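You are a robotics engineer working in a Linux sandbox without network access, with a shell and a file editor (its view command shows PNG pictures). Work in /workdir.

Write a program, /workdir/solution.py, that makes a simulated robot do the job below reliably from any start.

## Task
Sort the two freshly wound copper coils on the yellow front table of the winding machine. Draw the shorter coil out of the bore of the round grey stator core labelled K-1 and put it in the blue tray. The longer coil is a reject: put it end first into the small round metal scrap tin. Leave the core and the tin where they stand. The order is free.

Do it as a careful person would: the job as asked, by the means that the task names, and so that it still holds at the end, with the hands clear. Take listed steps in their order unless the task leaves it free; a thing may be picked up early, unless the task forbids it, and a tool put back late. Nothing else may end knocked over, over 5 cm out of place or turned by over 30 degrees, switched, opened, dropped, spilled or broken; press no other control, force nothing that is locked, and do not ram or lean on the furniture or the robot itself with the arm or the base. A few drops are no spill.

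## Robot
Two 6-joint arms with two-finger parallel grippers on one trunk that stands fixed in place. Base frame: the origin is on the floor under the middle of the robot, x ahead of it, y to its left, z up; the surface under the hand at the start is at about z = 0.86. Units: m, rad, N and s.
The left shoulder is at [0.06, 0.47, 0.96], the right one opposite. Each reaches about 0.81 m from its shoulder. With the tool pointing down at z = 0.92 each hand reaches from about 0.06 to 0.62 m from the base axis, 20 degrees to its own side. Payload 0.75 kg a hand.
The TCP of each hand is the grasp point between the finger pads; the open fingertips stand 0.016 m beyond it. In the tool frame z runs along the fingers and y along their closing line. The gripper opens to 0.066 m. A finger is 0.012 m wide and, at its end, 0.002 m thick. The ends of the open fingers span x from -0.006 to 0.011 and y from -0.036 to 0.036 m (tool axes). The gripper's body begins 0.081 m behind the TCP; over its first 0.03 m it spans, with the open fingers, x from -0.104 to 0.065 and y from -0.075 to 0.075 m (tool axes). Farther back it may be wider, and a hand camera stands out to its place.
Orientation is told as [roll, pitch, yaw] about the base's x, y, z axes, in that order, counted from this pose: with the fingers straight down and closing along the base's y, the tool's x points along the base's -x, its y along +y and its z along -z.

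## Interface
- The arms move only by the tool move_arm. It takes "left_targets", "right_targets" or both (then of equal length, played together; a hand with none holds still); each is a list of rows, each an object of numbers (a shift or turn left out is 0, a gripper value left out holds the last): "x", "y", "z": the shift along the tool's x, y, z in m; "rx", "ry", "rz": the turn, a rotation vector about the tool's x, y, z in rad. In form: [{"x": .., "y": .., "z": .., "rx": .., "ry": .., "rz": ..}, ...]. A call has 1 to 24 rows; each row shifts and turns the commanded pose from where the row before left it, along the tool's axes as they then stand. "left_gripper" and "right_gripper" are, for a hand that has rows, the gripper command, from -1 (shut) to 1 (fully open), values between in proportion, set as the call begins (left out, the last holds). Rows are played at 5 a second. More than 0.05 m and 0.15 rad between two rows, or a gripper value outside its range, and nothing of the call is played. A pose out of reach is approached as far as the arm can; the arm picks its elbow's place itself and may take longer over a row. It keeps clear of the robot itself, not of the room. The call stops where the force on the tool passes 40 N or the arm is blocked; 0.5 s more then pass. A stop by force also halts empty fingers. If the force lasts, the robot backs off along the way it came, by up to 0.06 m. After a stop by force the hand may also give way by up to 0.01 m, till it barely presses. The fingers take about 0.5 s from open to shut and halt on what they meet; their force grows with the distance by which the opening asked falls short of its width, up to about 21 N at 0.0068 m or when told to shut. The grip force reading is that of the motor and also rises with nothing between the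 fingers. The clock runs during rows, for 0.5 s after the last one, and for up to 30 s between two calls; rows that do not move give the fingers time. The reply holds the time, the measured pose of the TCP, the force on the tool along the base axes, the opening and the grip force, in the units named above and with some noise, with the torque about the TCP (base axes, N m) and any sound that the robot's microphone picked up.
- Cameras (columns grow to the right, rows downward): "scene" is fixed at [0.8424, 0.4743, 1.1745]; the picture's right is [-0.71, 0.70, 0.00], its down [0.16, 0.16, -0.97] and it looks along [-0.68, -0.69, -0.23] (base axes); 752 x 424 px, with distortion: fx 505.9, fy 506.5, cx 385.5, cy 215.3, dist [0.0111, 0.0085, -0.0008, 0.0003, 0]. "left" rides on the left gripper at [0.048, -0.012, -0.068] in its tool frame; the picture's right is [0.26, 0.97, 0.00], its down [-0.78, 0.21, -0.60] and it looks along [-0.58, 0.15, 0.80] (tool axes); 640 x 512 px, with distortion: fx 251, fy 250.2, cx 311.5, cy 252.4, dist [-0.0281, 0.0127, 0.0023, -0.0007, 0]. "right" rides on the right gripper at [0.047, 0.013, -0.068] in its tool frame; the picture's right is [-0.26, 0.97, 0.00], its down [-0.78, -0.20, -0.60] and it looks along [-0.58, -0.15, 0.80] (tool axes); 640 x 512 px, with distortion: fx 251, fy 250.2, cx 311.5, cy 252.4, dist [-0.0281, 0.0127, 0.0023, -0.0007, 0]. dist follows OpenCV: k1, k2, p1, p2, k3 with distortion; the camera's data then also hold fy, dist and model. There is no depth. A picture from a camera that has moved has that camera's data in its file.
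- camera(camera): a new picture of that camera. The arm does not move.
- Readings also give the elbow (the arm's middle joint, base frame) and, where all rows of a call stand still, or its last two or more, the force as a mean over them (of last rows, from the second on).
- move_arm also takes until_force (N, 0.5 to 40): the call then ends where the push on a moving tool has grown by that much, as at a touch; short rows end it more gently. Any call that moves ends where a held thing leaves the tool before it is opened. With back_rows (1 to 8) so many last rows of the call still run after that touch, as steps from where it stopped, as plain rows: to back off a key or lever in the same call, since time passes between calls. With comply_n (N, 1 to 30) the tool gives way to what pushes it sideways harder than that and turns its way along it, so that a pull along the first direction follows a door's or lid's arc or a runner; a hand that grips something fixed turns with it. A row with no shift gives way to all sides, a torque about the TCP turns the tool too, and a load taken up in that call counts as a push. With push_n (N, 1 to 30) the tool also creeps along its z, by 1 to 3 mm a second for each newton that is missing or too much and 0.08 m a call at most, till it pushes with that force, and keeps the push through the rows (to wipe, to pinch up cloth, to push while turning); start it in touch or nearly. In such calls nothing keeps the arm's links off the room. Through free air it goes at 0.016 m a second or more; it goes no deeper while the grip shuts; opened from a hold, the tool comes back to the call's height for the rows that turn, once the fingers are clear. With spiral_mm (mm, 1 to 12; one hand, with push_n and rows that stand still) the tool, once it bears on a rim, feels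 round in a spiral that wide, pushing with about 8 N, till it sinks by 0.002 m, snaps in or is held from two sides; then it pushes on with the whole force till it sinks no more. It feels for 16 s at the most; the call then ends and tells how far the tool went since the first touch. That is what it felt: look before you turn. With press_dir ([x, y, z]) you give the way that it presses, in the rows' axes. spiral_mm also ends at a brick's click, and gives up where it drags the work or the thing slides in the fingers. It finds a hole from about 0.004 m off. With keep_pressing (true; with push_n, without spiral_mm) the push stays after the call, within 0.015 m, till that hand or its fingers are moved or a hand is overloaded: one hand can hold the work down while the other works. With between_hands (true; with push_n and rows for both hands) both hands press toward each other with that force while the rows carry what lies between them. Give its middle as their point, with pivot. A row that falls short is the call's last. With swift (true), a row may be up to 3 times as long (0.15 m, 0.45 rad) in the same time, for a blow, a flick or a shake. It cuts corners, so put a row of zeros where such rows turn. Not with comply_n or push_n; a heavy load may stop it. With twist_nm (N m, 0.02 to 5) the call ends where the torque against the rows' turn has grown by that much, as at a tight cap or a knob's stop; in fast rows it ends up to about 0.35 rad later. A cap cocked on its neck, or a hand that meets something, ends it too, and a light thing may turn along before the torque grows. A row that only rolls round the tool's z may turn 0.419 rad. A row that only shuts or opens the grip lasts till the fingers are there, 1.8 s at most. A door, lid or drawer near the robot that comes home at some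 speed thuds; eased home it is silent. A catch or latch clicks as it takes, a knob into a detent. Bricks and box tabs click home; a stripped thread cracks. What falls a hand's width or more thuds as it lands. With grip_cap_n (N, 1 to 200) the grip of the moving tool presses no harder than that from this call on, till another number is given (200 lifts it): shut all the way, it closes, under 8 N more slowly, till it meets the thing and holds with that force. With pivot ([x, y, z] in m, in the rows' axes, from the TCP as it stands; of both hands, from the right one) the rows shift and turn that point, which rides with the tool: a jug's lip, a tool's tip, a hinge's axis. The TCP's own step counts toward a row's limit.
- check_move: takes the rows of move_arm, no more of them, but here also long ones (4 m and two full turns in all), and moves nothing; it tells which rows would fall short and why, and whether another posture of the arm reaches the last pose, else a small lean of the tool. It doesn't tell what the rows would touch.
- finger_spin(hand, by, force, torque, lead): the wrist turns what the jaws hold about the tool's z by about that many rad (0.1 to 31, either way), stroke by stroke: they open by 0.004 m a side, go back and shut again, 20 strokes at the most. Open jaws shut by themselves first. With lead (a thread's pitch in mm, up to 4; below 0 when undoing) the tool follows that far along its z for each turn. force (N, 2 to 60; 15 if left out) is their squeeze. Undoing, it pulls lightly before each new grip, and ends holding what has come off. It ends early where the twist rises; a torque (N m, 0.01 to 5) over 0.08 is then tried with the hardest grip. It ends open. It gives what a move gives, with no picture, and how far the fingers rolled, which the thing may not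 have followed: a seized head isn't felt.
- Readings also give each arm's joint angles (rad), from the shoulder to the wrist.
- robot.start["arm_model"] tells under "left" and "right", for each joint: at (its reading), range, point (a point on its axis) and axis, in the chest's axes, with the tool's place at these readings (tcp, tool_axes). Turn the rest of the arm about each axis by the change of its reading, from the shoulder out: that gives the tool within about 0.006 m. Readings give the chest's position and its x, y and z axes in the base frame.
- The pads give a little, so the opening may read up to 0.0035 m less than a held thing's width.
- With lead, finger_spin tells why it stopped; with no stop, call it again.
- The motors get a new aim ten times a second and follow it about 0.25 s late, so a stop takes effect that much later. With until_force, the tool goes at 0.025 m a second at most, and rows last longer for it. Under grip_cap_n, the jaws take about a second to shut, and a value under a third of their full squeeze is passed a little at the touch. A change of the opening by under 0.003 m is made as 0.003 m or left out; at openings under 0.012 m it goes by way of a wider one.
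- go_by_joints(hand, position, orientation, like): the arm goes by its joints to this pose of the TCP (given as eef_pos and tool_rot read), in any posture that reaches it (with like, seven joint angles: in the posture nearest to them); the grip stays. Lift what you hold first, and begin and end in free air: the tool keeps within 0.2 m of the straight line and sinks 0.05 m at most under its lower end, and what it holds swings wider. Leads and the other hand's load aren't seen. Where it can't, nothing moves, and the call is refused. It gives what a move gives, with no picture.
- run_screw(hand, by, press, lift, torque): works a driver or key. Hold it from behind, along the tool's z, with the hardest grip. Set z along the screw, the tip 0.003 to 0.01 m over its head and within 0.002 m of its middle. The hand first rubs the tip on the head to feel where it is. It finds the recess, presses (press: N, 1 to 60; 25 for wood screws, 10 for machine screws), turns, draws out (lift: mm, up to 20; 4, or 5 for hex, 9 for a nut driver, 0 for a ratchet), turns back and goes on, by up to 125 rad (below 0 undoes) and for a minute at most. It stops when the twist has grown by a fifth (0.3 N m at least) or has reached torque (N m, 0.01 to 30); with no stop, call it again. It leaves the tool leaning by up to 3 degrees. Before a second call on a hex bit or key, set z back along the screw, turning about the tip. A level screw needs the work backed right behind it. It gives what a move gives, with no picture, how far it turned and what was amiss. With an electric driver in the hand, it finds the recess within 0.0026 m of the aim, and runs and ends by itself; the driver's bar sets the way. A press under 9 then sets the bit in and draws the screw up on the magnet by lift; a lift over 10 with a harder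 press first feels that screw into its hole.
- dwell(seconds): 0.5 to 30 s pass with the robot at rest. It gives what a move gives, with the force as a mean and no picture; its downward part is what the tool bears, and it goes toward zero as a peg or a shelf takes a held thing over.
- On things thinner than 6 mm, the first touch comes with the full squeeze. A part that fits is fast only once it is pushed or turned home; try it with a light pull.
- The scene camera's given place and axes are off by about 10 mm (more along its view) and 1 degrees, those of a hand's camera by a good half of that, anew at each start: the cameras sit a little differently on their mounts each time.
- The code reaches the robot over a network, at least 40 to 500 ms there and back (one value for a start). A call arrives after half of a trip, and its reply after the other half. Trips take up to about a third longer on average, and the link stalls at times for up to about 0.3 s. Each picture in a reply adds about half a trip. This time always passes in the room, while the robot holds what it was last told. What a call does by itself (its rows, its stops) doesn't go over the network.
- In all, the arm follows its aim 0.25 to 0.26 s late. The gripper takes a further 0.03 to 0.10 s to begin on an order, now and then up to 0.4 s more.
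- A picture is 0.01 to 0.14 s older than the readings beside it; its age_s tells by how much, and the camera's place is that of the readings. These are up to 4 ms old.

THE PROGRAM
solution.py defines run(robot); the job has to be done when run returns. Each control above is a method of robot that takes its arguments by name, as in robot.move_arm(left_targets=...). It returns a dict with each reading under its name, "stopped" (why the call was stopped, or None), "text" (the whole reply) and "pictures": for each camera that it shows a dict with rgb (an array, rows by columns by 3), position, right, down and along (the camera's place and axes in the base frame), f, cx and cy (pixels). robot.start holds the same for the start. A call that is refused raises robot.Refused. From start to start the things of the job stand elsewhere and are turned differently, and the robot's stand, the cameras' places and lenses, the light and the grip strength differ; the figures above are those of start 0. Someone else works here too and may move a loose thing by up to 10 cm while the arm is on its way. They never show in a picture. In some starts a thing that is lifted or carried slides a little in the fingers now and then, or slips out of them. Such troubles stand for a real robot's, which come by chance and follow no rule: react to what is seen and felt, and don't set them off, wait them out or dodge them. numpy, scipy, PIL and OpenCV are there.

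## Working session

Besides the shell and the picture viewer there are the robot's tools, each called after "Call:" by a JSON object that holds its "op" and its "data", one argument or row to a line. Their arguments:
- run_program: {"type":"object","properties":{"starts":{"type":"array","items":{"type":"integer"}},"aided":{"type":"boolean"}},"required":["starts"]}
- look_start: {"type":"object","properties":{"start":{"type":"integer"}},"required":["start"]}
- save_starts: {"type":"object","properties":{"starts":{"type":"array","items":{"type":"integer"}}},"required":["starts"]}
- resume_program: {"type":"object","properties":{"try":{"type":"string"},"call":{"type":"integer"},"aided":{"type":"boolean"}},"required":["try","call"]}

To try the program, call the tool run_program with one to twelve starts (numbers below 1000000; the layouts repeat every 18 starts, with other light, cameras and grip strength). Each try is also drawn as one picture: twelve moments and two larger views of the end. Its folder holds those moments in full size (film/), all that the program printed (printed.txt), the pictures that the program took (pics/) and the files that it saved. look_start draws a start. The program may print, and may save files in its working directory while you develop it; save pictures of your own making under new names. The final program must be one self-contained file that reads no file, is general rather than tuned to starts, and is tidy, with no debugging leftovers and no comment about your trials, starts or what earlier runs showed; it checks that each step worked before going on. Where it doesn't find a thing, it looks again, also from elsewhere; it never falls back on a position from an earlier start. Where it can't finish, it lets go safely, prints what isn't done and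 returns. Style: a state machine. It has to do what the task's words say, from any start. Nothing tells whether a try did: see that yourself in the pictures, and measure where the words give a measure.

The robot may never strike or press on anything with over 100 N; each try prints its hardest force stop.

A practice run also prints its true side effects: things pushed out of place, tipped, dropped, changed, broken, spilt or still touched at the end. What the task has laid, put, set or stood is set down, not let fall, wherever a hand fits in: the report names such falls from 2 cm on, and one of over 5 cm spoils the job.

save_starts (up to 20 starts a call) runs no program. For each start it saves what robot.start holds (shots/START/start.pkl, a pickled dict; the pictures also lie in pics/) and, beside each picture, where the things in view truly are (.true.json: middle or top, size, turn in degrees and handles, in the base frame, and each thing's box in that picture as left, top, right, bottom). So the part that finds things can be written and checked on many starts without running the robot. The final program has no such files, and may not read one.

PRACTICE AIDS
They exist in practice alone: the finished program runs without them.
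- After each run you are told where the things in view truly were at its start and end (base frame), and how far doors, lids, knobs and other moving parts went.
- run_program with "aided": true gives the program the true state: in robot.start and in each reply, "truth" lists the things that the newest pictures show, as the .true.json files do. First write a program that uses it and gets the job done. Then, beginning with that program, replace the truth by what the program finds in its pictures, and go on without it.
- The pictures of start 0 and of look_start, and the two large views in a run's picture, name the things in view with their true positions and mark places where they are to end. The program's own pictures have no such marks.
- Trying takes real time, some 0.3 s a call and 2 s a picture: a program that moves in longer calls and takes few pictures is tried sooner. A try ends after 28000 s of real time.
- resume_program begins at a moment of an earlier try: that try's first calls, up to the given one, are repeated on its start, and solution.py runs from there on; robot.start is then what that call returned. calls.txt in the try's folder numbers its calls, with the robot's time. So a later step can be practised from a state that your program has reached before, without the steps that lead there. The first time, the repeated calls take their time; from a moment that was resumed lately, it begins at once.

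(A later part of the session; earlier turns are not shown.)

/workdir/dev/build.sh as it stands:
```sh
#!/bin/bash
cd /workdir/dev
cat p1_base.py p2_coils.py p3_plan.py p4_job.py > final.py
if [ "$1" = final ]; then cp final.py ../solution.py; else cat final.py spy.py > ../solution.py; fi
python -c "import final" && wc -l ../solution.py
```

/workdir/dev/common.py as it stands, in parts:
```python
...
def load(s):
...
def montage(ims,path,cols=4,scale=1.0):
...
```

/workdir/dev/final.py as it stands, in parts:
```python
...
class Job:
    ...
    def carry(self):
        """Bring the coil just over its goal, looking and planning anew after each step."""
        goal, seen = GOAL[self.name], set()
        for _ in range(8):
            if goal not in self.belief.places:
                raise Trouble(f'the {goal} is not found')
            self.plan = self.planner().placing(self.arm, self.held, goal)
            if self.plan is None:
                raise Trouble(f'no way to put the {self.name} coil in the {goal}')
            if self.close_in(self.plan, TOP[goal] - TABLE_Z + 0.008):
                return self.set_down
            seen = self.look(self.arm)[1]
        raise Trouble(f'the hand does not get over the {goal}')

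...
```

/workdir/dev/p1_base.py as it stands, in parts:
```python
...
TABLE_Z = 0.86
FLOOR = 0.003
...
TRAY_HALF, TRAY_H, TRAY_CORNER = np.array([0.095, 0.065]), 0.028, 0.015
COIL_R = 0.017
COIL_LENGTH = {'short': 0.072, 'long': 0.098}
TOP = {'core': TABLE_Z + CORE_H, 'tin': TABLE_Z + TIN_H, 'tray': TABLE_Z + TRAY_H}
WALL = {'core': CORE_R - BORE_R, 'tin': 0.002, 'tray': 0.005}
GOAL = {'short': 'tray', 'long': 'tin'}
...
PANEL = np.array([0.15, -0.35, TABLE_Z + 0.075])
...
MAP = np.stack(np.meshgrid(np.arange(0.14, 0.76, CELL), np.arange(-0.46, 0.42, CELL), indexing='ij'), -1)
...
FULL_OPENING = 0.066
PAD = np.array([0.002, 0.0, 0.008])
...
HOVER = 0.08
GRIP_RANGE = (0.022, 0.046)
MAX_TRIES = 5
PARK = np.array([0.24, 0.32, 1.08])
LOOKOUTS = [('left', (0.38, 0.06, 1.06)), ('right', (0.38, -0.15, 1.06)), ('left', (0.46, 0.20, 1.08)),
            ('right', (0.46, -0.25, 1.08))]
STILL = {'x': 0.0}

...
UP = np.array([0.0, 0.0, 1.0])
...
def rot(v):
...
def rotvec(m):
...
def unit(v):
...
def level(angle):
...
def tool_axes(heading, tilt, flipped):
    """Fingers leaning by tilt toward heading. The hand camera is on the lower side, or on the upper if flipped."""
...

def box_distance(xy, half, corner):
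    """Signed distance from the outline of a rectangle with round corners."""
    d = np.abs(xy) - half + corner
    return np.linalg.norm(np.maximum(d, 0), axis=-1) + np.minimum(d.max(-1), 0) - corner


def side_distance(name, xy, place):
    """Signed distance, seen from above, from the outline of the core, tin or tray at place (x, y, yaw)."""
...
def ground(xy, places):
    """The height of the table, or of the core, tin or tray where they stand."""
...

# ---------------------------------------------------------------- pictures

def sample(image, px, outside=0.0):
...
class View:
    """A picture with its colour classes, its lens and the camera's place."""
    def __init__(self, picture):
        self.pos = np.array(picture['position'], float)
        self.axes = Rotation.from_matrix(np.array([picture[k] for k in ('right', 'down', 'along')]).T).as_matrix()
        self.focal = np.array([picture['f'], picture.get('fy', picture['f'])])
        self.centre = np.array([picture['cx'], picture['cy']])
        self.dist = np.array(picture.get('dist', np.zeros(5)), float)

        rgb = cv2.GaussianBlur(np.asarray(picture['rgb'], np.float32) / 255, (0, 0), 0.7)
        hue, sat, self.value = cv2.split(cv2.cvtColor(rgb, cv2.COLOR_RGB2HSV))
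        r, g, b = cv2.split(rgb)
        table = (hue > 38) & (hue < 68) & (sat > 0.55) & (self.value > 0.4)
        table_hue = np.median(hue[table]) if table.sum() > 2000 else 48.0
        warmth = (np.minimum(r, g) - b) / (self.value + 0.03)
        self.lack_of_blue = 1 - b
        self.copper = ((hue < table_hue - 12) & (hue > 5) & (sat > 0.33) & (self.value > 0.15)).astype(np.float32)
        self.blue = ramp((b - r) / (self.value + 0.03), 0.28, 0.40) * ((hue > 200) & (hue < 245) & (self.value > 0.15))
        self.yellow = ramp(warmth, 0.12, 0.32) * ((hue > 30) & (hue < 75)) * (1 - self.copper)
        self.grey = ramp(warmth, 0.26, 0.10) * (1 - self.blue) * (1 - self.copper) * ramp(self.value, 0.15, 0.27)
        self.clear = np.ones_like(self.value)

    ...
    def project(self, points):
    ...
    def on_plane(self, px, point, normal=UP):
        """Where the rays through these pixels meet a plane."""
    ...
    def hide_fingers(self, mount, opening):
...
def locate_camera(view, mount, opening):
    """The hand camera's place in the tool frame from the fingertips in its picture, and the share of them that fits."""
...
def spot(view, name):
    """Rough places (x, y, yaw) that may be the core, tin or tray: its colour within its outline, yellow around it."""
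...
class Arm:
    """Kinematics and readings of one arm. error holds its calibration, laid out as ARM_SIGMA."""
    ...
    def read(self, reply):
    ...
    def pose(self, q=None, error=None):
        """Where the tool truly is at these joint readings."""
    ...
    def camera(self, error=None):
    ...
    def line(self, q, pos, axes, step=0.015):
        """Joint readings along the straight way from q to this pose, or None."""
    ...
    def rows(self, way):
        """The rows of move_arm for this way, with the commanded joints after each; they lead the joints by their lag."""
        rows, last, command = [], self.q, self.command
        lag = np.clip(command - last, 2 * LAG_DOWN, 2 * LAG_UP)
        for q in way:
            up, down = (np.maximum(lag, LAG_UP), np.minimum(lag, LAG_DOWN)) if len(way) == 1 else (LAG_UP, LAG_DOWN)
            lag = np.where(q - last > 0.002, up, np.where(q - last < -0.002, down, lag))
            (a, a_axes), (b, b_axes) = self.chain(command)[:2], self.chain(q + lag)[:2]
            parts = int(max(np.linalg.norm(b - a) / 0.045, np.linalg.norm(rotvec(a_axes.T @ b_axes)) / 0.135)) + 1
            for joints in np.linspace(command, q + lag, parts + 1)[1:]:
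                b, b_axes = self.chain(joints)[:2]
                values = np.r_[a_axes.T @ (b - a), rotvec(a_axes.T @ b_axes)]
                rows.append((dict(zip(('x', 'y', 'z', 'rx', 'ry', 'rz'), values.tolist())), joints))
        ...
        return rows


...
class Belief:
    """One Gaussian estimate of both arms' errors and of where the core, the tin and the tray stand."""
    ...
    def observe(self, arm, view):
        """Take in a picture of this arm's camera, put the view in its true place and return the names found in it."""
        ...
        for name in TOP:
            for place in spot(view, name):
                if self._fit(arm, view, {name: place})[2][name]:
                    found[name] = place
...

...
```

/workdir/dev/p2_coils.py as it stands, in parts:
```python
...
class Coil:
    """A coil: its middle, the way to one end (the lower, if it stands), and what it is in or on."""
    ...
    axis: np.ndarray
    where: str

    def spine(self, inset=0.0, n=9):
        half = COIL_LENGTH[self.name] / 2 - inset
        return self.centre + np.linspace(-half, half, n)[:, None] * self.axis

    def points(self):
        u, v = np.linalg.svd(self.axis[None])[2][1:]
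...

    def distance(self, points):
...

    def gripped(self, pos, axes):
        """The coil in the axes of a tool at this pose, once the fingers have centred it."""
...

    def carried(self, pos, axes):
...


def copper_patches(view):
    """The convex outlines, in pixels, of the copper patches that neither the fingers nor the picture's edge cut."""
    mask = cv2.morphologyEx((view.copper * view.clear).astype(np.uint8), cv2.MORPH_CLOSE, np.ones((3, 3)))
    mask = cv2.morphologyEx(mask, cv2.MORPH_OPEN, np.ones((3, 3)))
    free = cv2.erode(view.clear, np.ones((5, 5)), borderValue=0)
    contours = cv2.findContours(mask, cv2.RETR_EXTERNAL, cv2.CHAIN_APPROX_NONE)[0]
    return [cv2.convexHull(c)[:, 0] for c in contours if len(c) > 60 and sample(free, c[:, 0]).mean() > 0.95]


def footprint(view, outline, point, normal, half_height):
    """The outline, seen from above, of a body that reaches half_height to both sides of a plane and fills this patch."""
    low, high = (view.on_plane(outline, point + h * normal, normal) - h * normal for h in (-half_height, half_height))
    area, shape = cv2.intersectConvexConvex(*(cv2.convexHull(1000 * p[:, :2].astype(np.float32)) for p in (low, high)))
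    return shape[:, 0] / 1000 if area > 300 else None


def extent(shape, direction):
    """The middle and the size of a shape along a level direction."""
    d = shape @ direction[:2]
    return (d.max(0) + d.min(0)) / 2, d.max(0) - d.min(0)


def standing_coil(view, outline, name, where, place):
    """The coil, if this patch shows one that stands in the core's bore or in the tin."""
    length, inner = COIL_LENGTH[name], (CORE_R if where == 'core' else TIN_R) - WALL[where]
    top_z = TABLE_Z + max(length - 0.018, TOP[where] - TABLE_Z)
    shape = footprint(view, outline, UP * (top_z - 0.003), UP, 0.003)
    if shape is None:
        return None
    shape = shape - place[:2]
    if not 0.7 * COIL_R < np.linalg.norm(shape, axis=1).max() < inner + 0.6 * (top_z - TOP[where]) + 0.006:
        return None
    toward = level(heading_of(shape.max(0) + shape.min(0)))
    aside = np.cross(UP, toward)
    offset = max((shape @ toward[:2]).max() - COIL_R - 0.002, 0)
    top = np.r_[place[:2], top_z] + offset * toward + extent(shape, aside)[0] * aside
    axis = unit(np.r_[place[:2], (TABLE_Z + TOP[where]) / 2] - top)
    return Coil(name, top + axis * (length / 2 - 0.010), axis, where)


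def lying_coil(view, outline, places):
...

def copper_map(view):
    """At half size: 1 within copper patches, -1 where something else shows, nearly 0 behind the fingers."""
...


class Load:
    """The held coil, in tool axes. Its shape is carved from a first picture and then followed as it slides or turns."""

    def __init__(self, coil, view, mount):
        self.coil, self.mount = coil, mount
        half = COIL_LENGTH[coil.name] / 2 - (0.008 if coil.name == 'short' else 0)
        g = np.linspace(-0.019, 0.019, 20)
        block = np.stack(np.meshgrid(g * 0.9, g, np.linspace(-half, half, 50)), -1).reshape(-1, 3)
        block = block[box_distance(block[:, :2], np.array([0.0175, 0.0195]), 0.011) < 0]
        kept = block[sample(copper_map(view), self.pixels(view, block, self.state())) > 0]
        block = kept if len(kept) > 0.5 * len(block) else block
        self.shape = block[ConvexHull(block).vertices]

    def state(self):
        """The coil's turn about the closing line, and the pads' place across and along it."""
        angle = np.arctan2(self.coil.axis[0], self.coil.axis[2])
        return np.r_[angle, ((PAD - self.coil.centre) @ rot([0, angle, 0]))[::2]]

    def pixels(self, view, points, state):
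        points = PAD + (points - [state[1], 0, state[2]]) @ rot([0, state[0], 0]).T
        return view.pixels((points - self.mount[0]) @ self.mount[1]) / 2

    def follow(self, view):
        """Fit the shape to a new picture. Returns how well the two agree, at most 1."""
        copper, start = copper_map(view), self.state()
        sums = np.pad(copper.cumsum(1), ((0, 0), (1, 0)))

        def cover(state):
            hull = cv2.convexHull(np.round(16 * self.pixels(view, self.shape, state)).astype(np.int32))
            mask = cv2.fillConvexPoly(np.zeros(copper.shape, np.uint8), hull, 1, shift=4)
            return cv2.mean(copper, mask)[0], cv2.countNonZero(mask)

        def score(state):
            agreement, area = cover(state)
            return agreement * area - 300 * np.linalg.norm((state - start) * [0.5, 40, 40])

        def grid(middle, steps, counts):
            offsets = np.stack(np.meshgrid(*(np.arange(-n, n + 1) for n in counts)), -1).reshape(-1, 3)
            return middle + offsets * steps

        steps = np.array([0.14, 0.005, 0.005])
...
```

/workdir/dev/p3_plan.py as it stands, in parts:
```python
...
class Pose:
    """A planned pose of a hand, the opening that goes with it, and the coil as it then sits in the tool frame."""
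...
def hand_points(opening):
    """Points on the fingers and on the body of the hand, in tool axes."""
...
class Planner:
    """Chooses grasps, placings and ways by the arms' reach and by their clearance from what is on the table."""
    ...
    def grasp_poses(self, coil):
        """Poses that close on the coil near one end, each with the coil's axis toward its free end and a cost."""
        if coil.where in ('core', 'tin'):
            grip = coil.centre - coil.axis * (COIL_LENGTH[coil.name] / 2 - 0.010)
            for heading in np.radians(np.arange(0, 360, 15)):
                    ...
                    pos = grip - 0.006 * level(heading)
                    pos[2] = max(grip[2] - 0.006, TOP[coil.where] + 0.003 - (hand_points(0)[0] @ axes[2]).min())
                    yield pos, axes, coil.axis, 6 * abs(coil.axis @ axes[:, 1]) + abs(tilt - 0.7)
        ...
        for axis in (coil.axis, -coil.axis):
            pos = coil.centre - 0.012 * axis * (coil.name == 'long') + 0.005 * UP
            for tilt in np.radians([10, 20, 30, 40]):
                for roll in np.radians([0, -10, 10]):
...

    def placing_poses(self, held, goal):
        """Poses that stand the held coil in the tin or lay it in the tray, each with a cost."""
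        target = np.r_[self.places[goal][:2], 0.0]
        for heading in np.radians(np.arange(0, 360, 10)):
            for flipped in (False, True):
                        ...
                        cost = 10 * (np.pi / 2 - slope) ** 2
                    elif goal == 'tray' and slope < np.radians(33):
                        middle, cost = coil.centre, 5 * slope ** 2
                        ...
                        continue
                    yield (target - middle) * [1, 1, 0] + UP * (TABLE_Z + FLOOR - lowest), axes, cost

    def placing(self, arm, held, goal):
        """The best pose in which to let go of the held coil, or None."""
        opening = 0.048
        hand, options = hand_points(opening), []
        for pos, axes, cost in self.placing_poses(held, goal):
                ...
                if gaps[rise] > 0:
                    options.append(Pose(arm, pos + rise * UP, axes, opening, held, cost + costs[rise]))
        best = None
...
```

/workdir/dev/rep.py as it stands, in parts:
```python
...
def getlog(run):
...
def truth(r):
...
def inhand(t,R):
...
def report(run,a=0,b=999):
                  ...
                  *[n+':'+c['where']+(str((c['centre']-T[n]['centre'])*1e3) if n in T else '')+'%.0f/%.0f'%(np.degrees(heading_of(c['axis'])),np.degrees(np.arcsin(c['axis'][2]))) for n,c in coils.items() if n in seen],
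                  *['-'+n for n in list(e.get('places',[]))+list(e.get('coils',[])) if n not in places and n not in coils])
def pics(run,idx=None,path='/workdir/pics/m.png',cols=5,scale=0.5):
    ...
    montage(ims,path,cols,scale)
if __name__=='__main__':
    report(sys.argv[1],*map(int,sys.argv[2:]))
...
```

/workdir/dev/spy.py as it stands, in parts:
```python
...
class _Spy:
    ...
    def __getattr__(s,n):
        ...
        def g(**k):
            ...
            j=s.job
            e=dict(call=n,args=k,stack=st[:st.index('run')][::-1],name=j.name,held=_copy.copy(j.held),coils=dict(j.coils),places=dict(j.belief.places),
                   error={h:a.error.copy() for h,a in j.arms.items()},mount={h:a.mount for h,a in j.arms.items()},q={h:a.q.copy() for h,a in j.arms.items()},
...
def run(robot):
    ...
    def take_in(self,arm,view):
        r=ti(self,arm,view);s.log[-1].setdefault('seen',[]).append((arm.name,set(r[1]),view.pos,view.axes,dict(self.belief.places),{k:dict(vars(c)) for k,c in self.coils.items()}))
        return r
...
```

```bash
cd /workdir/dev; python - <<'EOF'
s=open('p1_base.py').read()
s=s.replace("self.copper = ((hue < table_hue - 12) & (hue > 5) & (sat > 0.33) & (self.value > 0.15)).astype(np.float32)",
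"self.copper = ((hue < min(table_hue - 12, 37)) & (hue > 5) & (sat > 0.3) & (r - g > 0.07)).astype(np.float32)")
s=s.replace("COIL_R = 0.017","COIL_R = 0.018")
s=s.replace("            for place in spot(view, name):\n","            for place in spot(view, name) + ([self.places[name]] if name in self.places else []):\n")
s=s.replace('''GRIP_RANGE = (0.022, 0.046)
MAX_TRIES = 5
''','''GRIP_RANGE = (0.024, 0.046)
EMPTY_OPENING = 0.005
RELEASE_OPENING = 0.048
MAX_TRIES = 6
''')
s=s.replace('''LOOKOUTS = [('left', (0.38, 0.06, 1.06)), ('right', (0.38, -0.15, 1.06)), ('left', (0.46, 0.20, 1.08)),
            ('right', (0.46, -0.25, 1.08))]
''','''LOOKOUTS = {'left': [(0.38, 0.06, 1.05), (0.46, 0.20, 1.05), (0.32, -0.03, 1.05)],
            'right': [(0.38, -0.15, 1.05), (0.48, -0.24, 1.05), (0.33, -0.02, 1.05)]}
''')
open('p1_base.py','w').write(s)

s=open('p2_coils.py').read()
a=s.index("def copper_patches");b=s.index("def copper_map")
s=s[:a]+'''def copper_patches(view):
    """The convex outlines, in pixels, of the copper patches that neither the fingers nor the picture's edge cut."""
    mask = cv2.morphologyEx((view.copper * view.clear).astype(np.uint8), cv2.MORPH_CLOSE, np.ones((5, 5)))
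    mask = cv2.morphologyEx(mask, cv2.MORPH_OPEN, np.ones((3, 3)))
    free = cv2.erode(view.clear, np.ones((5, 5)), borderValue=0)
    contours = cv2.findContours(mask, cv2.RETR_EXTERNAL, cv2.CHAIN_APPROX_NONE)[0]
    return [cv2.convexHull(c)[:, 0] for c in contours if len(c) > 60 and sample(free, c[:, 0]).mean() > 0.95]


def in_sight(view, points, places):
    """Whether the camera looks steeply at each point, past the fingers and the walls of core, tin and tray."""
    rays = unit(view.pos - points)
    seen = (rays[:, 2] > 0.65) & (sample(view.clear, view.project(points)) > 0.5)
    for name, place in places.items():
        rise = TOP[name] - points[:, 2]
        at_rim = points[:, :2] + rays[:, :2] * (rise / np.maximum(rays[:, 2], 0.1))[:, None]
        below, above = side_distance(name, points[:, :2], place), side_distance(name, at_rim, place)
        seen &= (rise < 0) | np.where(below < 0, above < -WALL[name], above > 0)
    return seen


def footprint(view, outline, point, normal, half_height):
    """The outline, seen from above, of a body that reaches half_height to both sides of a plane and fills this patch."""
    low, high = (view.on_plane(outline, point + h * normal, normal) - h * normal for h in (-half_height, half_height))
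    area, shape = cv2.intersectConvexConvex(*(cv2.convexHull(1000 * p[:, :2].astype(np.float32)) for p in (low, high)))
    return shape[:, 0] / 1000 if area > 300 else None


def extent(shape, direction):
    """The middle and the size of a shape along a level direction."""
    d = shape @ direction[:2]
    return (d.max(0) + d.min(0)) / 2, d.max(0) - d.min(0)


def strip(shape):
    """The middle, direction, length and width of the narrowest strip round a shape."""
    yaws = np.radians(np.arange(-90, 90, 0.5))
    along = level(yaws[extent(shape, np.array([-np.sin(yaws), np.cos(yaws)]))[1].argmin()])
    aside = np.cross(UP, along)
    (a, length), (b, width) = extent(shape, along), extent(shape, aside)
    return a * along + b * aside, along, length, width


def sunk_coil(view, outline, where, place):
    """The coil, if this patch shows one that stands in the core's bore or in the tin."""
    name, top_z, reach, longest = ('short', 0.915, 0.039, 0.06) if where == 'core' else ('long', 0.93, 0.066, 0.09)
    shape = footprint(view, outline, UP * (top_z - 0.003), UP, 0.003)
    if shape is None:
        return None
    shape = shape - place[:2]
    middle, _, length, width = strip(shape)
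    if np.linalg.norm(shape, axis=1).max() > reach or np.linalg.norm(middle) > reach / 2 or length > longest or width < 0.025:
        return None
    toward = unit(middle)
    aside = np.cross(UP, toward)
    offset = max((shape @ toward[:2]).max() - COIL_R - 0.001, 0)
    top = np.r_[place[:2], top_z] + offset * toward + extent(shape, aside)[0] * aside
    axis = unit(np.r_[place[:2], TOP[where] - 0.025] - top)
    return Coil(name, top + axis * (COIL_LENGTH[name] / 2 - 0.010), axis, where)


def lying_coil(view, outline, places):
    """The coil, if this patch shows one that lies on the table, in the tray or on top of a thing."""
    centre, normal = UP * (TABLE_Z + COIL_R), UP
    slopes = np.tan(np.radians(np.arange(-45, 46, 3)))
    for _ in range(3):
        shape = footprint(view, outline, centre, normal, 0.008)
        if shape is None:
            return None
        centre, along, length, width = strip(shape)
        aside, s = np.cross(UP, along), np.linspace(-0.38, 0.38, 41) * length
        under = centre + s[:, None, None] * along + np.array([[-0.007], [0], [0.007]]) * aside
        heights = (ground(under[..., :2], places).max(1) - slopes[:, None] * s).max(1) + COIL_R * np.hypot(1, slopes)
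        centre[2], axis = heights.min(), unit(along + UP * slopes[heights.argmin()])
        normal = np.cross(axis, aside)
    length /= axis @ along
    if not (0.026 < width < 0.047 and 0.06 < length < 0.118):
        return None
    return Coil(min(COIL_LENGTH, key=lambda name: abs(COIL_LENGTH[name] - length)), centre, axis, 'table')


def upright_coil(view, outline):
    """The short coil, if this patch shows it standing on its end, from straight above."""
    top_z = TABLE_Z + COIL_LENGTH['short'] - 0.015
    shape = footprint(view, outline, UP * top_z, UP, 0.003)
    if shape is None:
        return None
    middle, _, length, width = strip(shape)
    if 0.028 < width and length < 0.055 and unit(view.pos - middle - UP * top_z)[2] > 0.85:
        return Coil('short', middle + UP * (top_z - COIL_LENGTH['short'] / 2 + 0.010), -UP, 'table')
    return None


def find_coils(view, places):
    """The coils that this picture shows whole, by name."""
    coils = {}
    for outline in copper_patches(view):
        sunk = [sunk_coil(view, outline, where, places[where]) for where in ('core', 'tin') if where in places]
        coil = next(filter(None, sunk), None) or lying_coil(view, outline, places) or upright_coil(view, outline)
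        if coil is None or (coil.centre[:2] < MAP[0, 0]).any() or (coil.centre[:2] > MAP[-1, -1]).any():
            continue
        if coil.where == 'table' and 'tray' in places:
            if side_distance('tray', coil.spine(0.005)[:, :2], places['tray']).max() < 0:
                coil.where = 'tray'
        if in_sight(view, coil.spine()[:1] if coil.upright else coil.spine(-0.004) + 0.01 * UP, places).all():
            coils[coil.name] = coil
    return coils


def copper_share(view, coil, places):
    """The share of the coil's place that shows copper, or None if that place cannot be seen."""
    points = coil.centre + 0.75 * (coil.points() - coil.centre)
    seen = in_sight(view, points, places)
    return sample(copper_map(view) > 0, view.project(points) / 2)[seen].mean() if seen.mean() > 0.4 else None


'''+s[b:]
s=s.replace('''    where: str

''','''    where: str

    @property
    def upright(self):
        return self.where in ('core', 'tin') or self.axis[2] < -0.9

''')
a=s.index("class Load")
s=s[:a]+'''class Load:
    """The held coil, in tool axes. Its shape is carved from a first picture and then followed as it slides or turns."""

    def __init__(self, coil, view, mount):
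        self.coil, self.mount = coil, mount
        half = COIL_LENGTH[coil.name] / 2 - (0.008 if coil.name == 'short' else 0)
        g = np.linspace(-0.019, 0.019, 20)
        block = np.stack(np.meshgrid(g * 0.9, g, np.linspace(-half, half, 50)), -1).reshape(-1, 3)
        block = block[box_distance(block[:, :2], np.array([0.0175, 0.0195]), 0.011) < 0]
        kept = block[sample(copper_map(view), self.pixels(view, block, self.seat())) > 0]
        block = kept if len(kept) > 0.5 * len(block) else block
        self.shape = block[ConvexHull(block).vertices]

    def seat(self):
        """The coil's turn about the closing line, and the pads' place across and along it."""
        angle = np.arctan2(self.coil.axis[0], self.coil.axis[2])
        return np.r_[angle, ((PAD - self.coil.centre) @ rot([0, angle, 0]))[::2]]

    def pixels(self, view, points, seat):
        points = PAD + (points - [seat[1], 0, seat[2]]) @ rot([0, seat[0], 0]).T
        return view.pixels((points - self.mount[0]) @ self.mount[1]) / 2

    def follow(self, view):
        """Fit the shape to a new picture; the seat changes only if another one fits clearly better."""
        copper, old = copper_map(view), self.seat()

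        def score(seat):
            hull = cv2.convexHull(np.round(16 * self.pixels(view, self.shape, seat)).astype(np.int32))
            mask = cv2.fillConvexPoly(np.zeros(copper.shape, np.uint8), hull, 1, shift=4)
            return cv2.mean(copper, mask)[0] * cv2.countNonZero(mask) - np.linalg.norm((seat - old) * [200, 15e3, 15e3])

        def grid(middle, steps, counts):
            return middle + steps * np.stack(np.meshgrid(*(np.arange(-n, n + 1) for n in counts)), -1).reshape(-1, 3)

        steps = np.array([0.14, 0.005, 0.005])
        seats = sorted(grid(old, steps, (11, 2, 4)), key=score)[-4:] + [old]
        for scale in (0.5, 0.25, 0.12):
            seats = [max(grid(seat, scale * steps, (2, 1, 1)), key=score) for seat in seats]
        seat = max(seats, key=score)
        if score(seat) > max(score(old) + 150, 1000):
            turn = rot([0, seat[0], 0])
            self.coil = replace(self.coil, centre=PAD - turn @ [seat[1], 0, seat[2]], axis=turn[:, 2])
'''
s=s.replace("sample(copper_map(view) > 0, view.project(points) / 2)[seen].mean()","np.mean(sample(copper_map(view), view.project(points) / 2)[seen] > 0)")
open('p2_coils.py','w').write(s)

s=open('p3_plan.py').read()
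s=s.replace("        if coil.where in ('core', 'tin'):\n","        if coil.upright:\n")
s=s.replace("TOP[coil.where] + 0.003","TOP.get(coil.where, TABLE_Z) + 0.003")
s=s.replace("+ 0.005 * UP\n","+ 0.004 * UP\n")
s=s.replace('''    def placing_poses(self, held, goal):
        """Poses that stand the held coil in the tin or lay it in the tray, each with a cost."""
        target = np.r_[self.places[goal][:2], 0.0]
''','''    def free_spot(self):
        """The spot on the table, before the panel and near the middle, that lies well away from all things."""
        x, y = np.meshgrid(self.panel[0] - np.arange(0.05, 0.17, 0.02), self.panel[1] + np.arange(0.08, 0.55, 0.02))
        spots = np.c_[x.ravel(), y.ravel(), np.full(x.size, TABLE_Z)]
        return spots[(np.minimum(self.distance(spots), 0.07) - 0.05 * np.abs(spots[:, 1])).argmax()]

    def placing_poses(self, held, goal):
        """Poses that stand the held coil in the tin or lay it in the tray or on the table, each with a cost."""
        target = self.free_spot() if goal == 'table' else np.r_[self.places[goal][:2], TABLE_Z + FLOOR]
''')
s=s.replace("elif goal == 'tray' and slope","elif goal != 'tin' and slope")
s=s.replace("yield (target - middle) * [1, 1, 0] + UP * (TABLE_Z + FLOOR - lowest), axes, cost","yield target - np.r_[middle[:2], lowest], axes, cost")
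s=s.replace('''        opening = 0.048
        hand, options = hand_points(opening), []''','''        hand, options = hand_points(RELEASE_OPENING), []''')
s=s.replace("options.append(Pose(arm, pos + rise * UP, axes, opening, held","options.append(Pose(arm, pos + rise * UP, axes, RELEASE_OPENING, held")
open('p3_plan.py','w').write(s)
EOF
cat > p4_job.py <<'EOF'


# ---------------------------------------------------------------- the job

class Trouble(Exception):
    """A step did not go as planned."""


class Job:
    """The state machine. Each state is a method that returns the next state."""

    def __init__(self, robot):
        self.robot = robot
        self.arms = {name: Arm(name, robot.start) for name in ('right', 'left')}
        self.belief = Belief(self.arms)
        self.coils = {}
        self.panel = None
        self.tries = dict.fromkeys(GOAL, 0)
        self.setbacks = 0
        self.name = self.goal = self.arm = self.plan = self.load = None

    def run(self):
        state = self.begin
        while state:
            try:
                state = state()
            except (Trouble, self.robot.Refused) as trouble:
                print(f'{state.__name__}: {trouble}')
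                state = self.recover

    # Looking

    def picture(self, arm):
        return View(self.robot.camera(camera=arm.name)['pictures'][arm.name])

    def take_in(self, arm, view):
        """Update what is known from a picture. Returns the names of the things that were measured in it."""
        view.hide_fingers(arm.mount, arm.opening)
        found = self.belief.observe(arm, view)
        places = self.belief.places
        if self.panel is None and 'core' in places:
            self.panel = np.r_[places['core'][:2], 0] + PANEL
        seen = find_coils(view, places)
        if self.load:
            self.load.follow(view)
            seen.pop(self.name, None)
        for name, coil in list(self.coils.items()):
            share = copper_share(view, coil, places)
            if (share is not None and share < 0.5) or any(new.distance(coil.centre) < 0 for new in seen.values()):
                del self.coils[name]
        self.coils.update(seen)
        return found | set(seen)

    def look(self, arm):
        return self.take_in(arm, self.picture(arm))

    def look_from(self, arm, pos):
        self.travel(arm, np.array(pos), LOOK_DOWN)
        return self.look(arm)

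    def planner(self, without=None):
        coils = [coil for name, coil in self.coils.items() if name != without]
        return Planner(self.belief.places, coils, np.zeros(3) if self.panel is None else self.panel)

    def done(self, name):
        return name in self.coils and self.coils[name].where == GOAL[name]

    # Moving

    def call(self, arm, rows, **options):
        reply = self.robot.move_arm(**{arm.name + '_targets': rows}, **options)
        for each in self.arms.values():
            each.read(reply)
        if reply['stopped'] or 'out of reach' in reply['text']:
            arm.command = arm.q.copy()
            raise Trouble(reply['stopped'] or 'a pose was out of reach')
        if self.load and self.arm.opening < EMPTY_OPENING:
            raise Trouble('the coil has left the fingers')

    def follow(self, arm, way):
        if way is None:
            raise Trouble('there is no way to the next pose')
        rows = arm.rows(way)
        rows.append((STILL, rows[-1][1]))
        for part in np.array_split(np.arange(len(rows)), (len(rows) + 23) // 24):
            arm.command = rows[part[-1]][1]
            self.call(arm, [rows[i][0] for i in part])

    def straight(self, arm, pos, axes, step=0.012, tolerance=np.inf):
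        """Go along a straight line, then correct until the readings show the tool within the tolerance."""
        way = arm.line(arm.q, pos, axes, step)
        self.follow(arm, way)
        for _ in range(2):
            if np.linalg.norm(arm.pose()[0] - pos) > tolerance:
                self.follow(arm, way[-1:])

    def rise(self, arm, height):
        pos, axes = arm.pose()
        if height > pos[2]:
            self.straight(arm, np.r_[pos[:2], height], axes)

    def travel(self, arm, pos, axes):
        """Go over everything to a pose, with the other arm out of the way."""
        for other in self.arms.values():
            if other is not arm:
                self.park(other)
        self.follow(arm, self.planner().way(arm, pos, axes, self.load and self.load.coil))

    def park(self, arm):
        pos = PARK * [1, arm.side, 1]
        if np.linalg.norm(arm.pose()[0] - pos) > 0.04:
            self.follow(arm, self.planner().way(arm, pos, LOOK_DOWN, None))

    def grip(self, arm, opening):
        self.call(arm, [STILL] * 4, **{arm.name + '_gripper': 2 * opening / FULL_OPENING - 1})

    def close_in(self, near, tolerance):
        """One step toward the pose that lies near over the planned one. True if the hand stands there already."""
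        arm, plan = self.arm, self.plan
        pos, axes = arm.pose()
        miss, turn = plan.pos + near * UP - pos, np.linalg.norm(rotvec(axes.T @ plan.axes))
        if np.linalg.norm(miss[:2]) < tolerance and abs(miss[2]) < 0.012 and turn < 0.07:
            return True
        if np.linalg.norm(miss[:2]) < 0.025 and turn < 0.25 and abs(miss[2]) < 0.08:
            self.straight(arm, plan.pos + near * UP, plan.axes, tolerance=0.8 * tolerance)
        else:
            self.travel(arm, plan.pos + max(HOVER, near) * UP, plan.axes)
        return False

    def let_go(self):
        """Open a little, rise clear and open fully."""
        arm, self.load = self.arm, None
        if EMPTY_OPENING < arm.opening < RELEASE_OPENING - 0.003:
            self.grip(arm, RELEASE_OPENING)
        self.rise(arm, TABLE_Z + 0.135)
        self.grip(arm, FULL_OPENING)

    # States

    def begin(self):
        """Find each hand camera's place on its hand and take in a first picture."""
        for name, arm in self.arms.items():
            view = View(self.robot.start['pictures'][name])
            for lookout in LOOKOUTS[name]:
                pos, fit = locate_camera(view, arm.mount, arm.opening)
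                if fit > 0.5:
                    arm.mount = (pos, arm.mount[1])
                    break
                self.travel(arm, np.array(lookout), LOOK_DOWN)
                view = self.picture(arm)
            self.take_in(arm, view)
        return self.choose

    def choose(self):
        """Take up the coil that is not yet in its place and has been tried least."""
        names = [name for name in GOAL if not self.done(name) and self.tries[name] < MAX_TRIES]
        if not names:
            return self.finish
        self.name = min(names, key=self.tries.get)
        self.goal = GOAL[self.name]
        self.tries[self.name] += 1
        self.setbacks = 0
        return self.search

    def search(self):
        """Look down from one place after another until the coil and all other things are known."""
        hands = ('left', 'right') if self.name == 'short' else ('right', 'left')
        for places in zip(*(LOOKOUTS[hand] for hand in hands)):
            for hand, pos in zip(hands, places):
                self.look_from(self.arms[hand], pos)
                if self.done(self.name):
                    return self.choose
                if self.name in self.coils and len(self.belief.places) == len(TOP):
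                    return self.approach
        if self.name in self.coils and self.goal in self.belief.places:
            return self.approach
        self.tries[self.name] += MAX_TRIES // 2
        raise Trouble(f'the {self.name} coil or the {self.goal} is not found')

    def approach(self):
        """Bring the open hand just over the coil, looking and planning anew after each step."""
        seen = set()
        for _ in range(8):
            if self.name not in self.coils or self.goal not in self.belief.places or self.done(self.name):
                return self.choose
            self.plan = self.planner(without=self.name).grasp(self.coils[self.name], self.arms.values(), self.goal)
            if self.plan is None:
                raise Trouble(f'there is no grasp for the {self.name} coil')
            self.arm = self.plan.arm
            if self.close_in(0.035, 0.005) and self.name in seen:
                return self.grasp
            seen = self.look(self.arm)
        raise Trouble(f'the hand does not get over the {self.name} coil')

    def grasp(self):
        """Go down round the coil, see that it is still there, and close."""
        arm, plan = self.arm, self.plan
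        if plan.opening < FULL_OPENING:
            self.grip(arm, plan.opening)
        self.straight(arm, plan.pos, plan.axes, 0.007, tolerance=0.004)
        self.look(arm)
        expected, coil = plan.held.carried(*arm.pose()), self.coils.get(self.name)
        if coil is None or np.linalg.norm(coil.centre - expected.centre) > 0.013:
            raise Trouble(f'the {self.name} coil is not between the fingers')
        self.grip(arm, 0.0)
        if not GRIP_RANGE[0] < arm.opening < GRIP_RANGE[1]:
            raise Trouble(f'the fingers stopped at {arm.opening:.3f} m')
        view = self.picture(arm)
        view.hide_fingers(arm.mount, arm.opening)
        coil = replace(coil, axis=coil.axis * np.sign(coil.axis @ expected.axis))
        self.load = Load(coil.gripped(*arm.pose()), view, arm.mount)
        return self.lift

    def lift(self):
        """Draw the coil up and out; one that leans in the bore comes out away from both walls."""
        coil = self.coils.pop(self.name)
        pos, axes = self.arm.pose()
        self.straight(self.arm, pos + 0.07 * (unit(UP - coil.axis) if coil.upright else UP), axes, 0.008)
        self.look(self.arm)
        return self.carry

    def carry(self):
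        """Bring the coil just over its goal, looking at both and planning anew after each step."""
        lookouts, seen = list(LOOKOUTS[self.arm.name]), set()
        for _ in range(12):
            if self.goal in self.belief.places:
                self.plan = self.planner().placing(self.arm, self.load.coil, self.goal)
                if self.plan is None:
                    break
                if not self.close_in(TOP[self.goal] - TABLE_Z + 0.015, 0.006):
                    seen = self.look(self.arm)
                    continue
                if self.goal in seen or len(lookouts) < len(LOOKOUTS[self.arm.name]):
                    return self.set_down
            if not lookouts:
                break
            self.look_from(self.arm, lookouts.pop(0))
        print(f'carry: the {self.name} coil cannot be brought over the {self.goal}')
        return self.put_aside

    def set_down(self):
        """Lower the coil onto the floor of its goal and let go."""
        self.straight(self.arm, self.plan.pos, self.plan.axes, 0.007, tolerance=0.006)
        if np.linalg.norm(self.arm.pose()[0] - self.plan.pos) > 0.015:
            raise Trouble('something holds the coil up')
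        self.let_go()
        return self.inspect

    def inspect(self):
        """Look down on the goal to see where the coil has come to rest."""
        self.look_from(self.arm, np.r_[self.belief.places[self.goal][:2] - [0.04, 0], 1.02])
        return self.choose

    def put_aside(self):
        """Lay the coil on a free spot of the table, or else on what is under it."""
        self.setbacks = max(self.setbacks, 2)
        plan = self.planner().placing(self.arm, self.load.coil, 'table')
        if plan:
            self.travel(self.arm, plan.pos + HOVER * UP, plan.axes)
        pos, axes = (plan.pos, plan.axes) if plan else self.arm.pose()
        points = np.vstack([self.load.coil.points(), *hand_points(RELEASE_OPENING)]) @ axes.T + pos
        self.straight(self.arm, pos - UP * (points[:, 2] - ground(points[:, :2], self.belief.places)).min(), axes, 0.007)
        self.let_go()
        return self.choose

    def recover(self):
        """After trouble: with the coil in hand rise and try again, or lay it aside; without it, clear the hand."""
        self.setbacks += 1
        if self.arm is None or self.setbacks > 6:
            return self.choose
        if self.load and self.arm.opening > EMPTY_OPENING and self.setbacks < 5:
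            self.coils.pop(self.name, None)
            self.rise(self.arm, TABLE_Z + 0.14)
            self.look(self.arm)
            return self.carry if self.setbacks < 3 else self.put_aside
        self.let_go()
        return self.choose

    def finish(self):
        for name, goal in GOAL.items():
            if not self.done(name):
                print(f'Not done: the {name} coil is not in the {goal}.')
        for arm in self.arms.values():
            try:
                self.park(arm)
            except (Trouble, self.robot.Refused) as trouble:
                print(f'The {arm.name} hand is not parked: {trouble}')


def run(robot):
    Job(robot).run()
EOF
python - <<'EOF'
s=open('p1_base.py').read()
s=s.replace('''def box_distance(''','''LOOK_DOWN = tool_axes(0, 0.5, True)


def box_distance(''',1)
open('p1_base.py','w').write(s)
s=open('spy.py').read()
s=s.replace("held=_copy.copy(j.held)","held=j.load and j.load.coil")
s=s.replace("set(r[1]),view.pos,view.axes,dict(self.belief.places),{k:dict(vars(c)) for k,c in self.coils.items()}))","set(r),view.pos,view.axes,dict(self.belief.places),{k:dict(vars(c)) for k,c in self.coils.items()}));s.log[-1]['after']=self.load and dict(vars(self.load.coil))")
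open('spy.py','w').write(s)
s=open('rep.py').read()
s=s.replace("""if n not in places and n not in coils])""","""if n not in places and n not in coils],*(['held',e['after']['centre']*1e3,'%.0f'%np.degrees(np.arctan2(*e['after']['axis'][::2]))] if e.get('after') else []))""")
open('rep.py','w').write(s)
EOF
./build.sh
cat > t_replay.py <<'EOF'
# re-run the perception on logged pictures
from rep import *
import time,final
class R: pass
def replay(run,verbose=True):
    L=getlog(run);rb=R();rb.start=L[0]['reply'];J=Job(rb);fits=[]
    for h,a in J.arms.items():
        v=View(rb.start['pictures'][h]);p,f=locate_camera(v,a.mount,a.opening);a.mount=(p,a.mount[1]);J.take_in(a,v);fits.append(round(f,2))
    print(run,'finger fit',fits)
    for i,e in enumerate(L[1:],1):
        if 'reply' not in e: continue
        if e['call']=='move_arm':
            for a in J.arms.values(): a.read(e['reply'])
            continue
        h=e['args']['camera'];a=J.arms[h];v=View(e['reply']['pictures'][h]);J.name=e['name'];T=truth(e['reply'])
        nxt=L[i+1] if i+1<len(L) else e
        if not e['held']: J.load=None
        if nxt['held'] and J.load is None:
            v.hide_fingers(a.mount,a.opening);J.load=Load(Coil(**nxt['held']),v,a.mount);J.coils.pop(J.name,None);continue
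        if e['stack'][0]=='set_down': continue
        before=set(J.coils)|set(J.belief.places);seen=J.take_in(a,v);P=J.belief.places
        d=[P[n][:2]-T[n]['centre'][:2] for n in TOP if n in seen and n in T]
        if d: G=np.r_[d[0],0]
        out=[n+(str((P[n][:2]-T[n]['centre'][:2]-G[:2])*1e3) if n in T and np.abs(P[n][:2]-T[n]['centre'][:2]-G[:2]).max()>0.003 else '') for n in TOP if n in seen]
        out+=[n+':'+c.where+(str((c.centre-T[n]['centre']-G)*1e3) if n in T else '?') for n,c in J.coils.items() if n in seen]
        out+=['-'+n for n in before-set(J.coils)-set(P)]
        if J.load:
            p,Rr=a.pose();c=J.load.coil;out+=['held',c.centre[::2]*1e3,'%.0f'%np.degrees(J.load.seat()[0])]
            if c.name in T: out+=['true',((np.array(T[c.name]['centre'])+G-p)@Rr)[::2]*1e3,'%.0f'%inhand(T[c.name],Rr)]
        print(' ',i,e['stack'][0][:5],*out)
np.set_printoptions(precision=0)
if __name__=='__main__':
    for run in sys.argv[1:]: replay(run)
EOF
(python t_replay.py 005_start1 006_start0 > /tmp/a.txt 2>&1 &) ; python t_replay.py 006_start2 006_start3 > /tmp/b.txt 2>&1; sleep 3; cat /tmp/a.txt /tmp/b.txt
```

```text
1223 ../solution.py
005_start1 finger fit [np.float64(1.0), np.float64(1.0)]
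  5 searc core tin[-5. -2.] tray[-1. -3.] short:core[-1.  0. -2.]
  7 appro core tin[-5. -2.] short:core[-1.  0. -2.]
  9 appro core short:core[-0.  0. -2.]
  11 grasp core short:core[-0.  0. -2.]
  15 lift core tin[-6. -2.] held [-6. 28.] -23 true [-5. 25.] -26
  18 carry tin tray[ 6. -3.] held [-6. 28.] -23 true [-1. 21.] -26
  22 carry tray held [-6. 28.] -23 true [-5. 26.] -26
  29 inspe core tin[-5. -3.] tray[ 1. -4.]
  32 searc core tin tray long:table[-5.  1.  2.]
  34 appro tin long:table[-2.  2.  2.]
  36 appro long:table[-1.  2.  2.]
  38 grasp long:table[-1.  1.  2.]
  42 lift tin held [-6. 36.] -3 true [-6. 28.] 9
  45 carry tin held [-2. 37.] 1 true [-4. 28.] 14
  49 carry tin held [-2. 37.] 1 true [-4. 27.] 14
  60 inspe core tin[-4. -2.] tray short:tray[-1.  1. -1.] long:tin[ -6.  -1. -11.]
006_start0 finger fit [np.float64(1.0), np.float64(0.85)]
  5 searc core tin[ 4. -0.] tray short:core[-1.  2. -2.]
  7 appro core tin[3. 1.] tray short:core[-1.  0. -2.]
  10 appro core tin short:core[-1.  0. -2.]
  12 appro core tin short:core[-1.  0. -2.]
  14 appro core tin short:core[-1.  0. -2.]
  16 grasp core tin short:core[-1.  0. -2.]
  20 lift core tin held [-6. 30.] -23 true [-4. 28.] -26
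  23 carry tin tray held [-6. 30.] -23 true [-2. 26.] -27
  26 carry tray held [-6. 30.] -23 true [-4. 29.] -27
  35 inspe core tray
  38 searc core tin tray short:tray[-0.  5. -1.]
  40 searc tin tray long:table[-2. -0.  2.]
  42 appro tin long:table[-2. -0.  2.]
  45 appro tin long:table[-1. -1.  2.]
  49 grasp long:table[-1. -2.  2.]
  53 lift tin held [ 6. 10.] 60 true [ 7. 11.] 60
  56 carry tin held [ 6. 10.] 60 true [ 8. 10.] 40
  59 carry tin held [ 6. 10.] 60 true [8. 9.] 41
  68 inspe core tin tray long:tin[ 0. -1. -2.]
006_start2 finger fit [np.float64(1.0), np.float64(0.94)]
  5 searc core tin
  8 appro core tin short:core[-1.  0. -2.]
  11 appro core tin short:core[-1.  0. -2.]
  13 appro core tin short:core[-0.  0. -2.]
  15 grasp core tin short:core[-0.  0. -2.]
  19 lift core tin held [-7. 28.] -24 true [-5. 25.] -26
  22 carry tray held [-7. 28.] -24 true [-5. 26.] -26
  27 carry tray held [-7. 28.] -24 true [-5. 26.] -26
  35 inspe core tray
  38 searc core tin tray long:table[-6.  1.  2.]
  40 appro core tin long:table[-5.  1.  2.]
  45 appro tin long:table[-4. -1.  2.]
  48 grasp long:table[-3. -1.  2.]
  52 lift core tin held [ 7. 11.] 60 true [12. 14.] 60
  55 carry tin tray held [ 7. 11.] 60 true [10. 13.] 40
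  58 carry tin tray held [ 7. 11.] 60 true [10. 12.] 40
  66 inspe core tin tray long:tin[-2. -0. -1.]
  69 searc core tin short:tray[ 1.  3. -1.]
006_start3 finger fit [np.float64(1.0), np.float64(0.97)]
  5 searc core tin tray short:core[-2.  0. -2.]
  7 appro core tin short:core[-0.  0. -2.]
  9 appro core tin short:core[-0.  0. -2.]
  11 grasp core tin short:core[-0.  0. -2.]
  15 lift core tin held [-7. 29.] -24 true [-7. 26.] -26
  18 carry tray held [-7. 29.] -24 true [-6. 26.] -26
  22 carry held [-7. 29.] -24 true [-5. 27.] -27
  29 inspe core tray short:tray[ 2.  3. -1.]
  32 searc tin tray long:table[-2.  1.  2.]
  34 appro tin long:table[-2.  1.  2.]
  37 appro long:table[-2.  0.  2.]
  39 grasp long:table[-2.  0.  2.]
  46 searc tin tray long:table[-1.  1.  2.]
  48 appro tin long:table[-1. -0.  2.]
  51 appro tin long:table[-2. -0.  2.]
  53 grasp long:table[-2. -0.  2.]
  57 lift core tin held [ 4. 15.] 59 true [ 7. 13.] 54
  60 carry tin held [ 4. 15.] 59 true [ 8. 13.] 53
  63 carry tin held [ 4. 15.] 59 true [ 9. 12.] 52
  71 inspe core tin tray long:tin[-2. -0. -2.]
```

```bash
cd /workdir/dev; cat > t_patch.py <<'EOF'
from rep import *
np.set_printoptions(precision=3)
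ims=[]
for a in sys.argv[1:]:
    run,idx=a.split(':');L=getlog(run)
    for i in map(int,idx.split(',')):
        e=L[i];h=e['args']['camera'];p=e['reply']['pictures'][h];v=View(p);_,_,v.pos,v.axes,places,_=e['seen'][0]
        last=[x for x in L[:i] if x['call']=='move_arm'][-1]['reply'];v.hide_fingers(e['mount'][h],last[h+'_opening'])
        T=truth(e['reply'])
        for n in ('short','long'):
            if n not in T or (e['name']!=n): continue
            c=v.project(np.array(T[n]['centre'])).astype(int)
            im=p['rgb'].copy();m=im.copy();m[v.copper>0]=(255,0,255)
            for o in copper_patches(v):
                cv2.polylines(m,[o],True,(0,255,0),1)
                if np.linalg.norm(o.mean(0)-c)<50:
                    f=footprint(v,o,UP*T[n]['centre'][2],UP,0.008);print(run,i,n,f is not None and strip(f),T[n]['centre'],T[n]['tilt'])
            ims+=[np.pad(x,((70,70),(70,70),(0,0)))[c[1]:c[1]+140,c[0]:c[0]+140] for x in (im,m)]
montage(ims,'/workdir/pics/m.png',6,2)
EOF
python t_patch.py 005_start1:29 006_start0:35,68 006_start2:35,69 006_start3:29
```

```text
005_start1 29 short (array([0.512, 0.089, 0.   ]), array([ 0.431, -0.903,  0.   ]), np.float64(0.05963731747462746), np.float64(0.02837200097428544)) [0.521, 0.094, 0.882] 90
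006_start0 35 short (array([0.511, 0.054, 0.   ]), array([ 0.301, -0.954,  0.   ]), np.float64(0.05833856620685583), np.float64(0.02840106598650649)) [0.515, 0.046, 0.882] 90
006_start0 68 long (array([ 0.408, -0.132,  0.   ]), array([0.375, 0.927, 0.   ]), np.float64(0.08045258788912182), np.float64(0.03845192850200724)) [0.403, -0.143, 0.898] 151
006_start2 35 short (array([0.515, 0.148, 0.   ]), array([0.07 , 0.998, 0.   ]), np.float64(0.05937151734757812), np.float64(0.028263896514433173)) [0.513, 0.146, 0.882] 90
006_start2 69 short (array([0.516, 0.146, 0.   ]), array([0.148, 0.989, 0.   ]), np.float64(0.07135626140743875), np.float64(0.027889476467174434)) [0.513, 0.146, 0.882] 90
006_start3 29 short (array([0.473, 0.102, 0.   ]), array([0.165, 0.986, 0.   ]), np.float64(0.06258618327034787), np.float64(0.029447956183495216)) [0.469, 0.094, 0.882] 90
```

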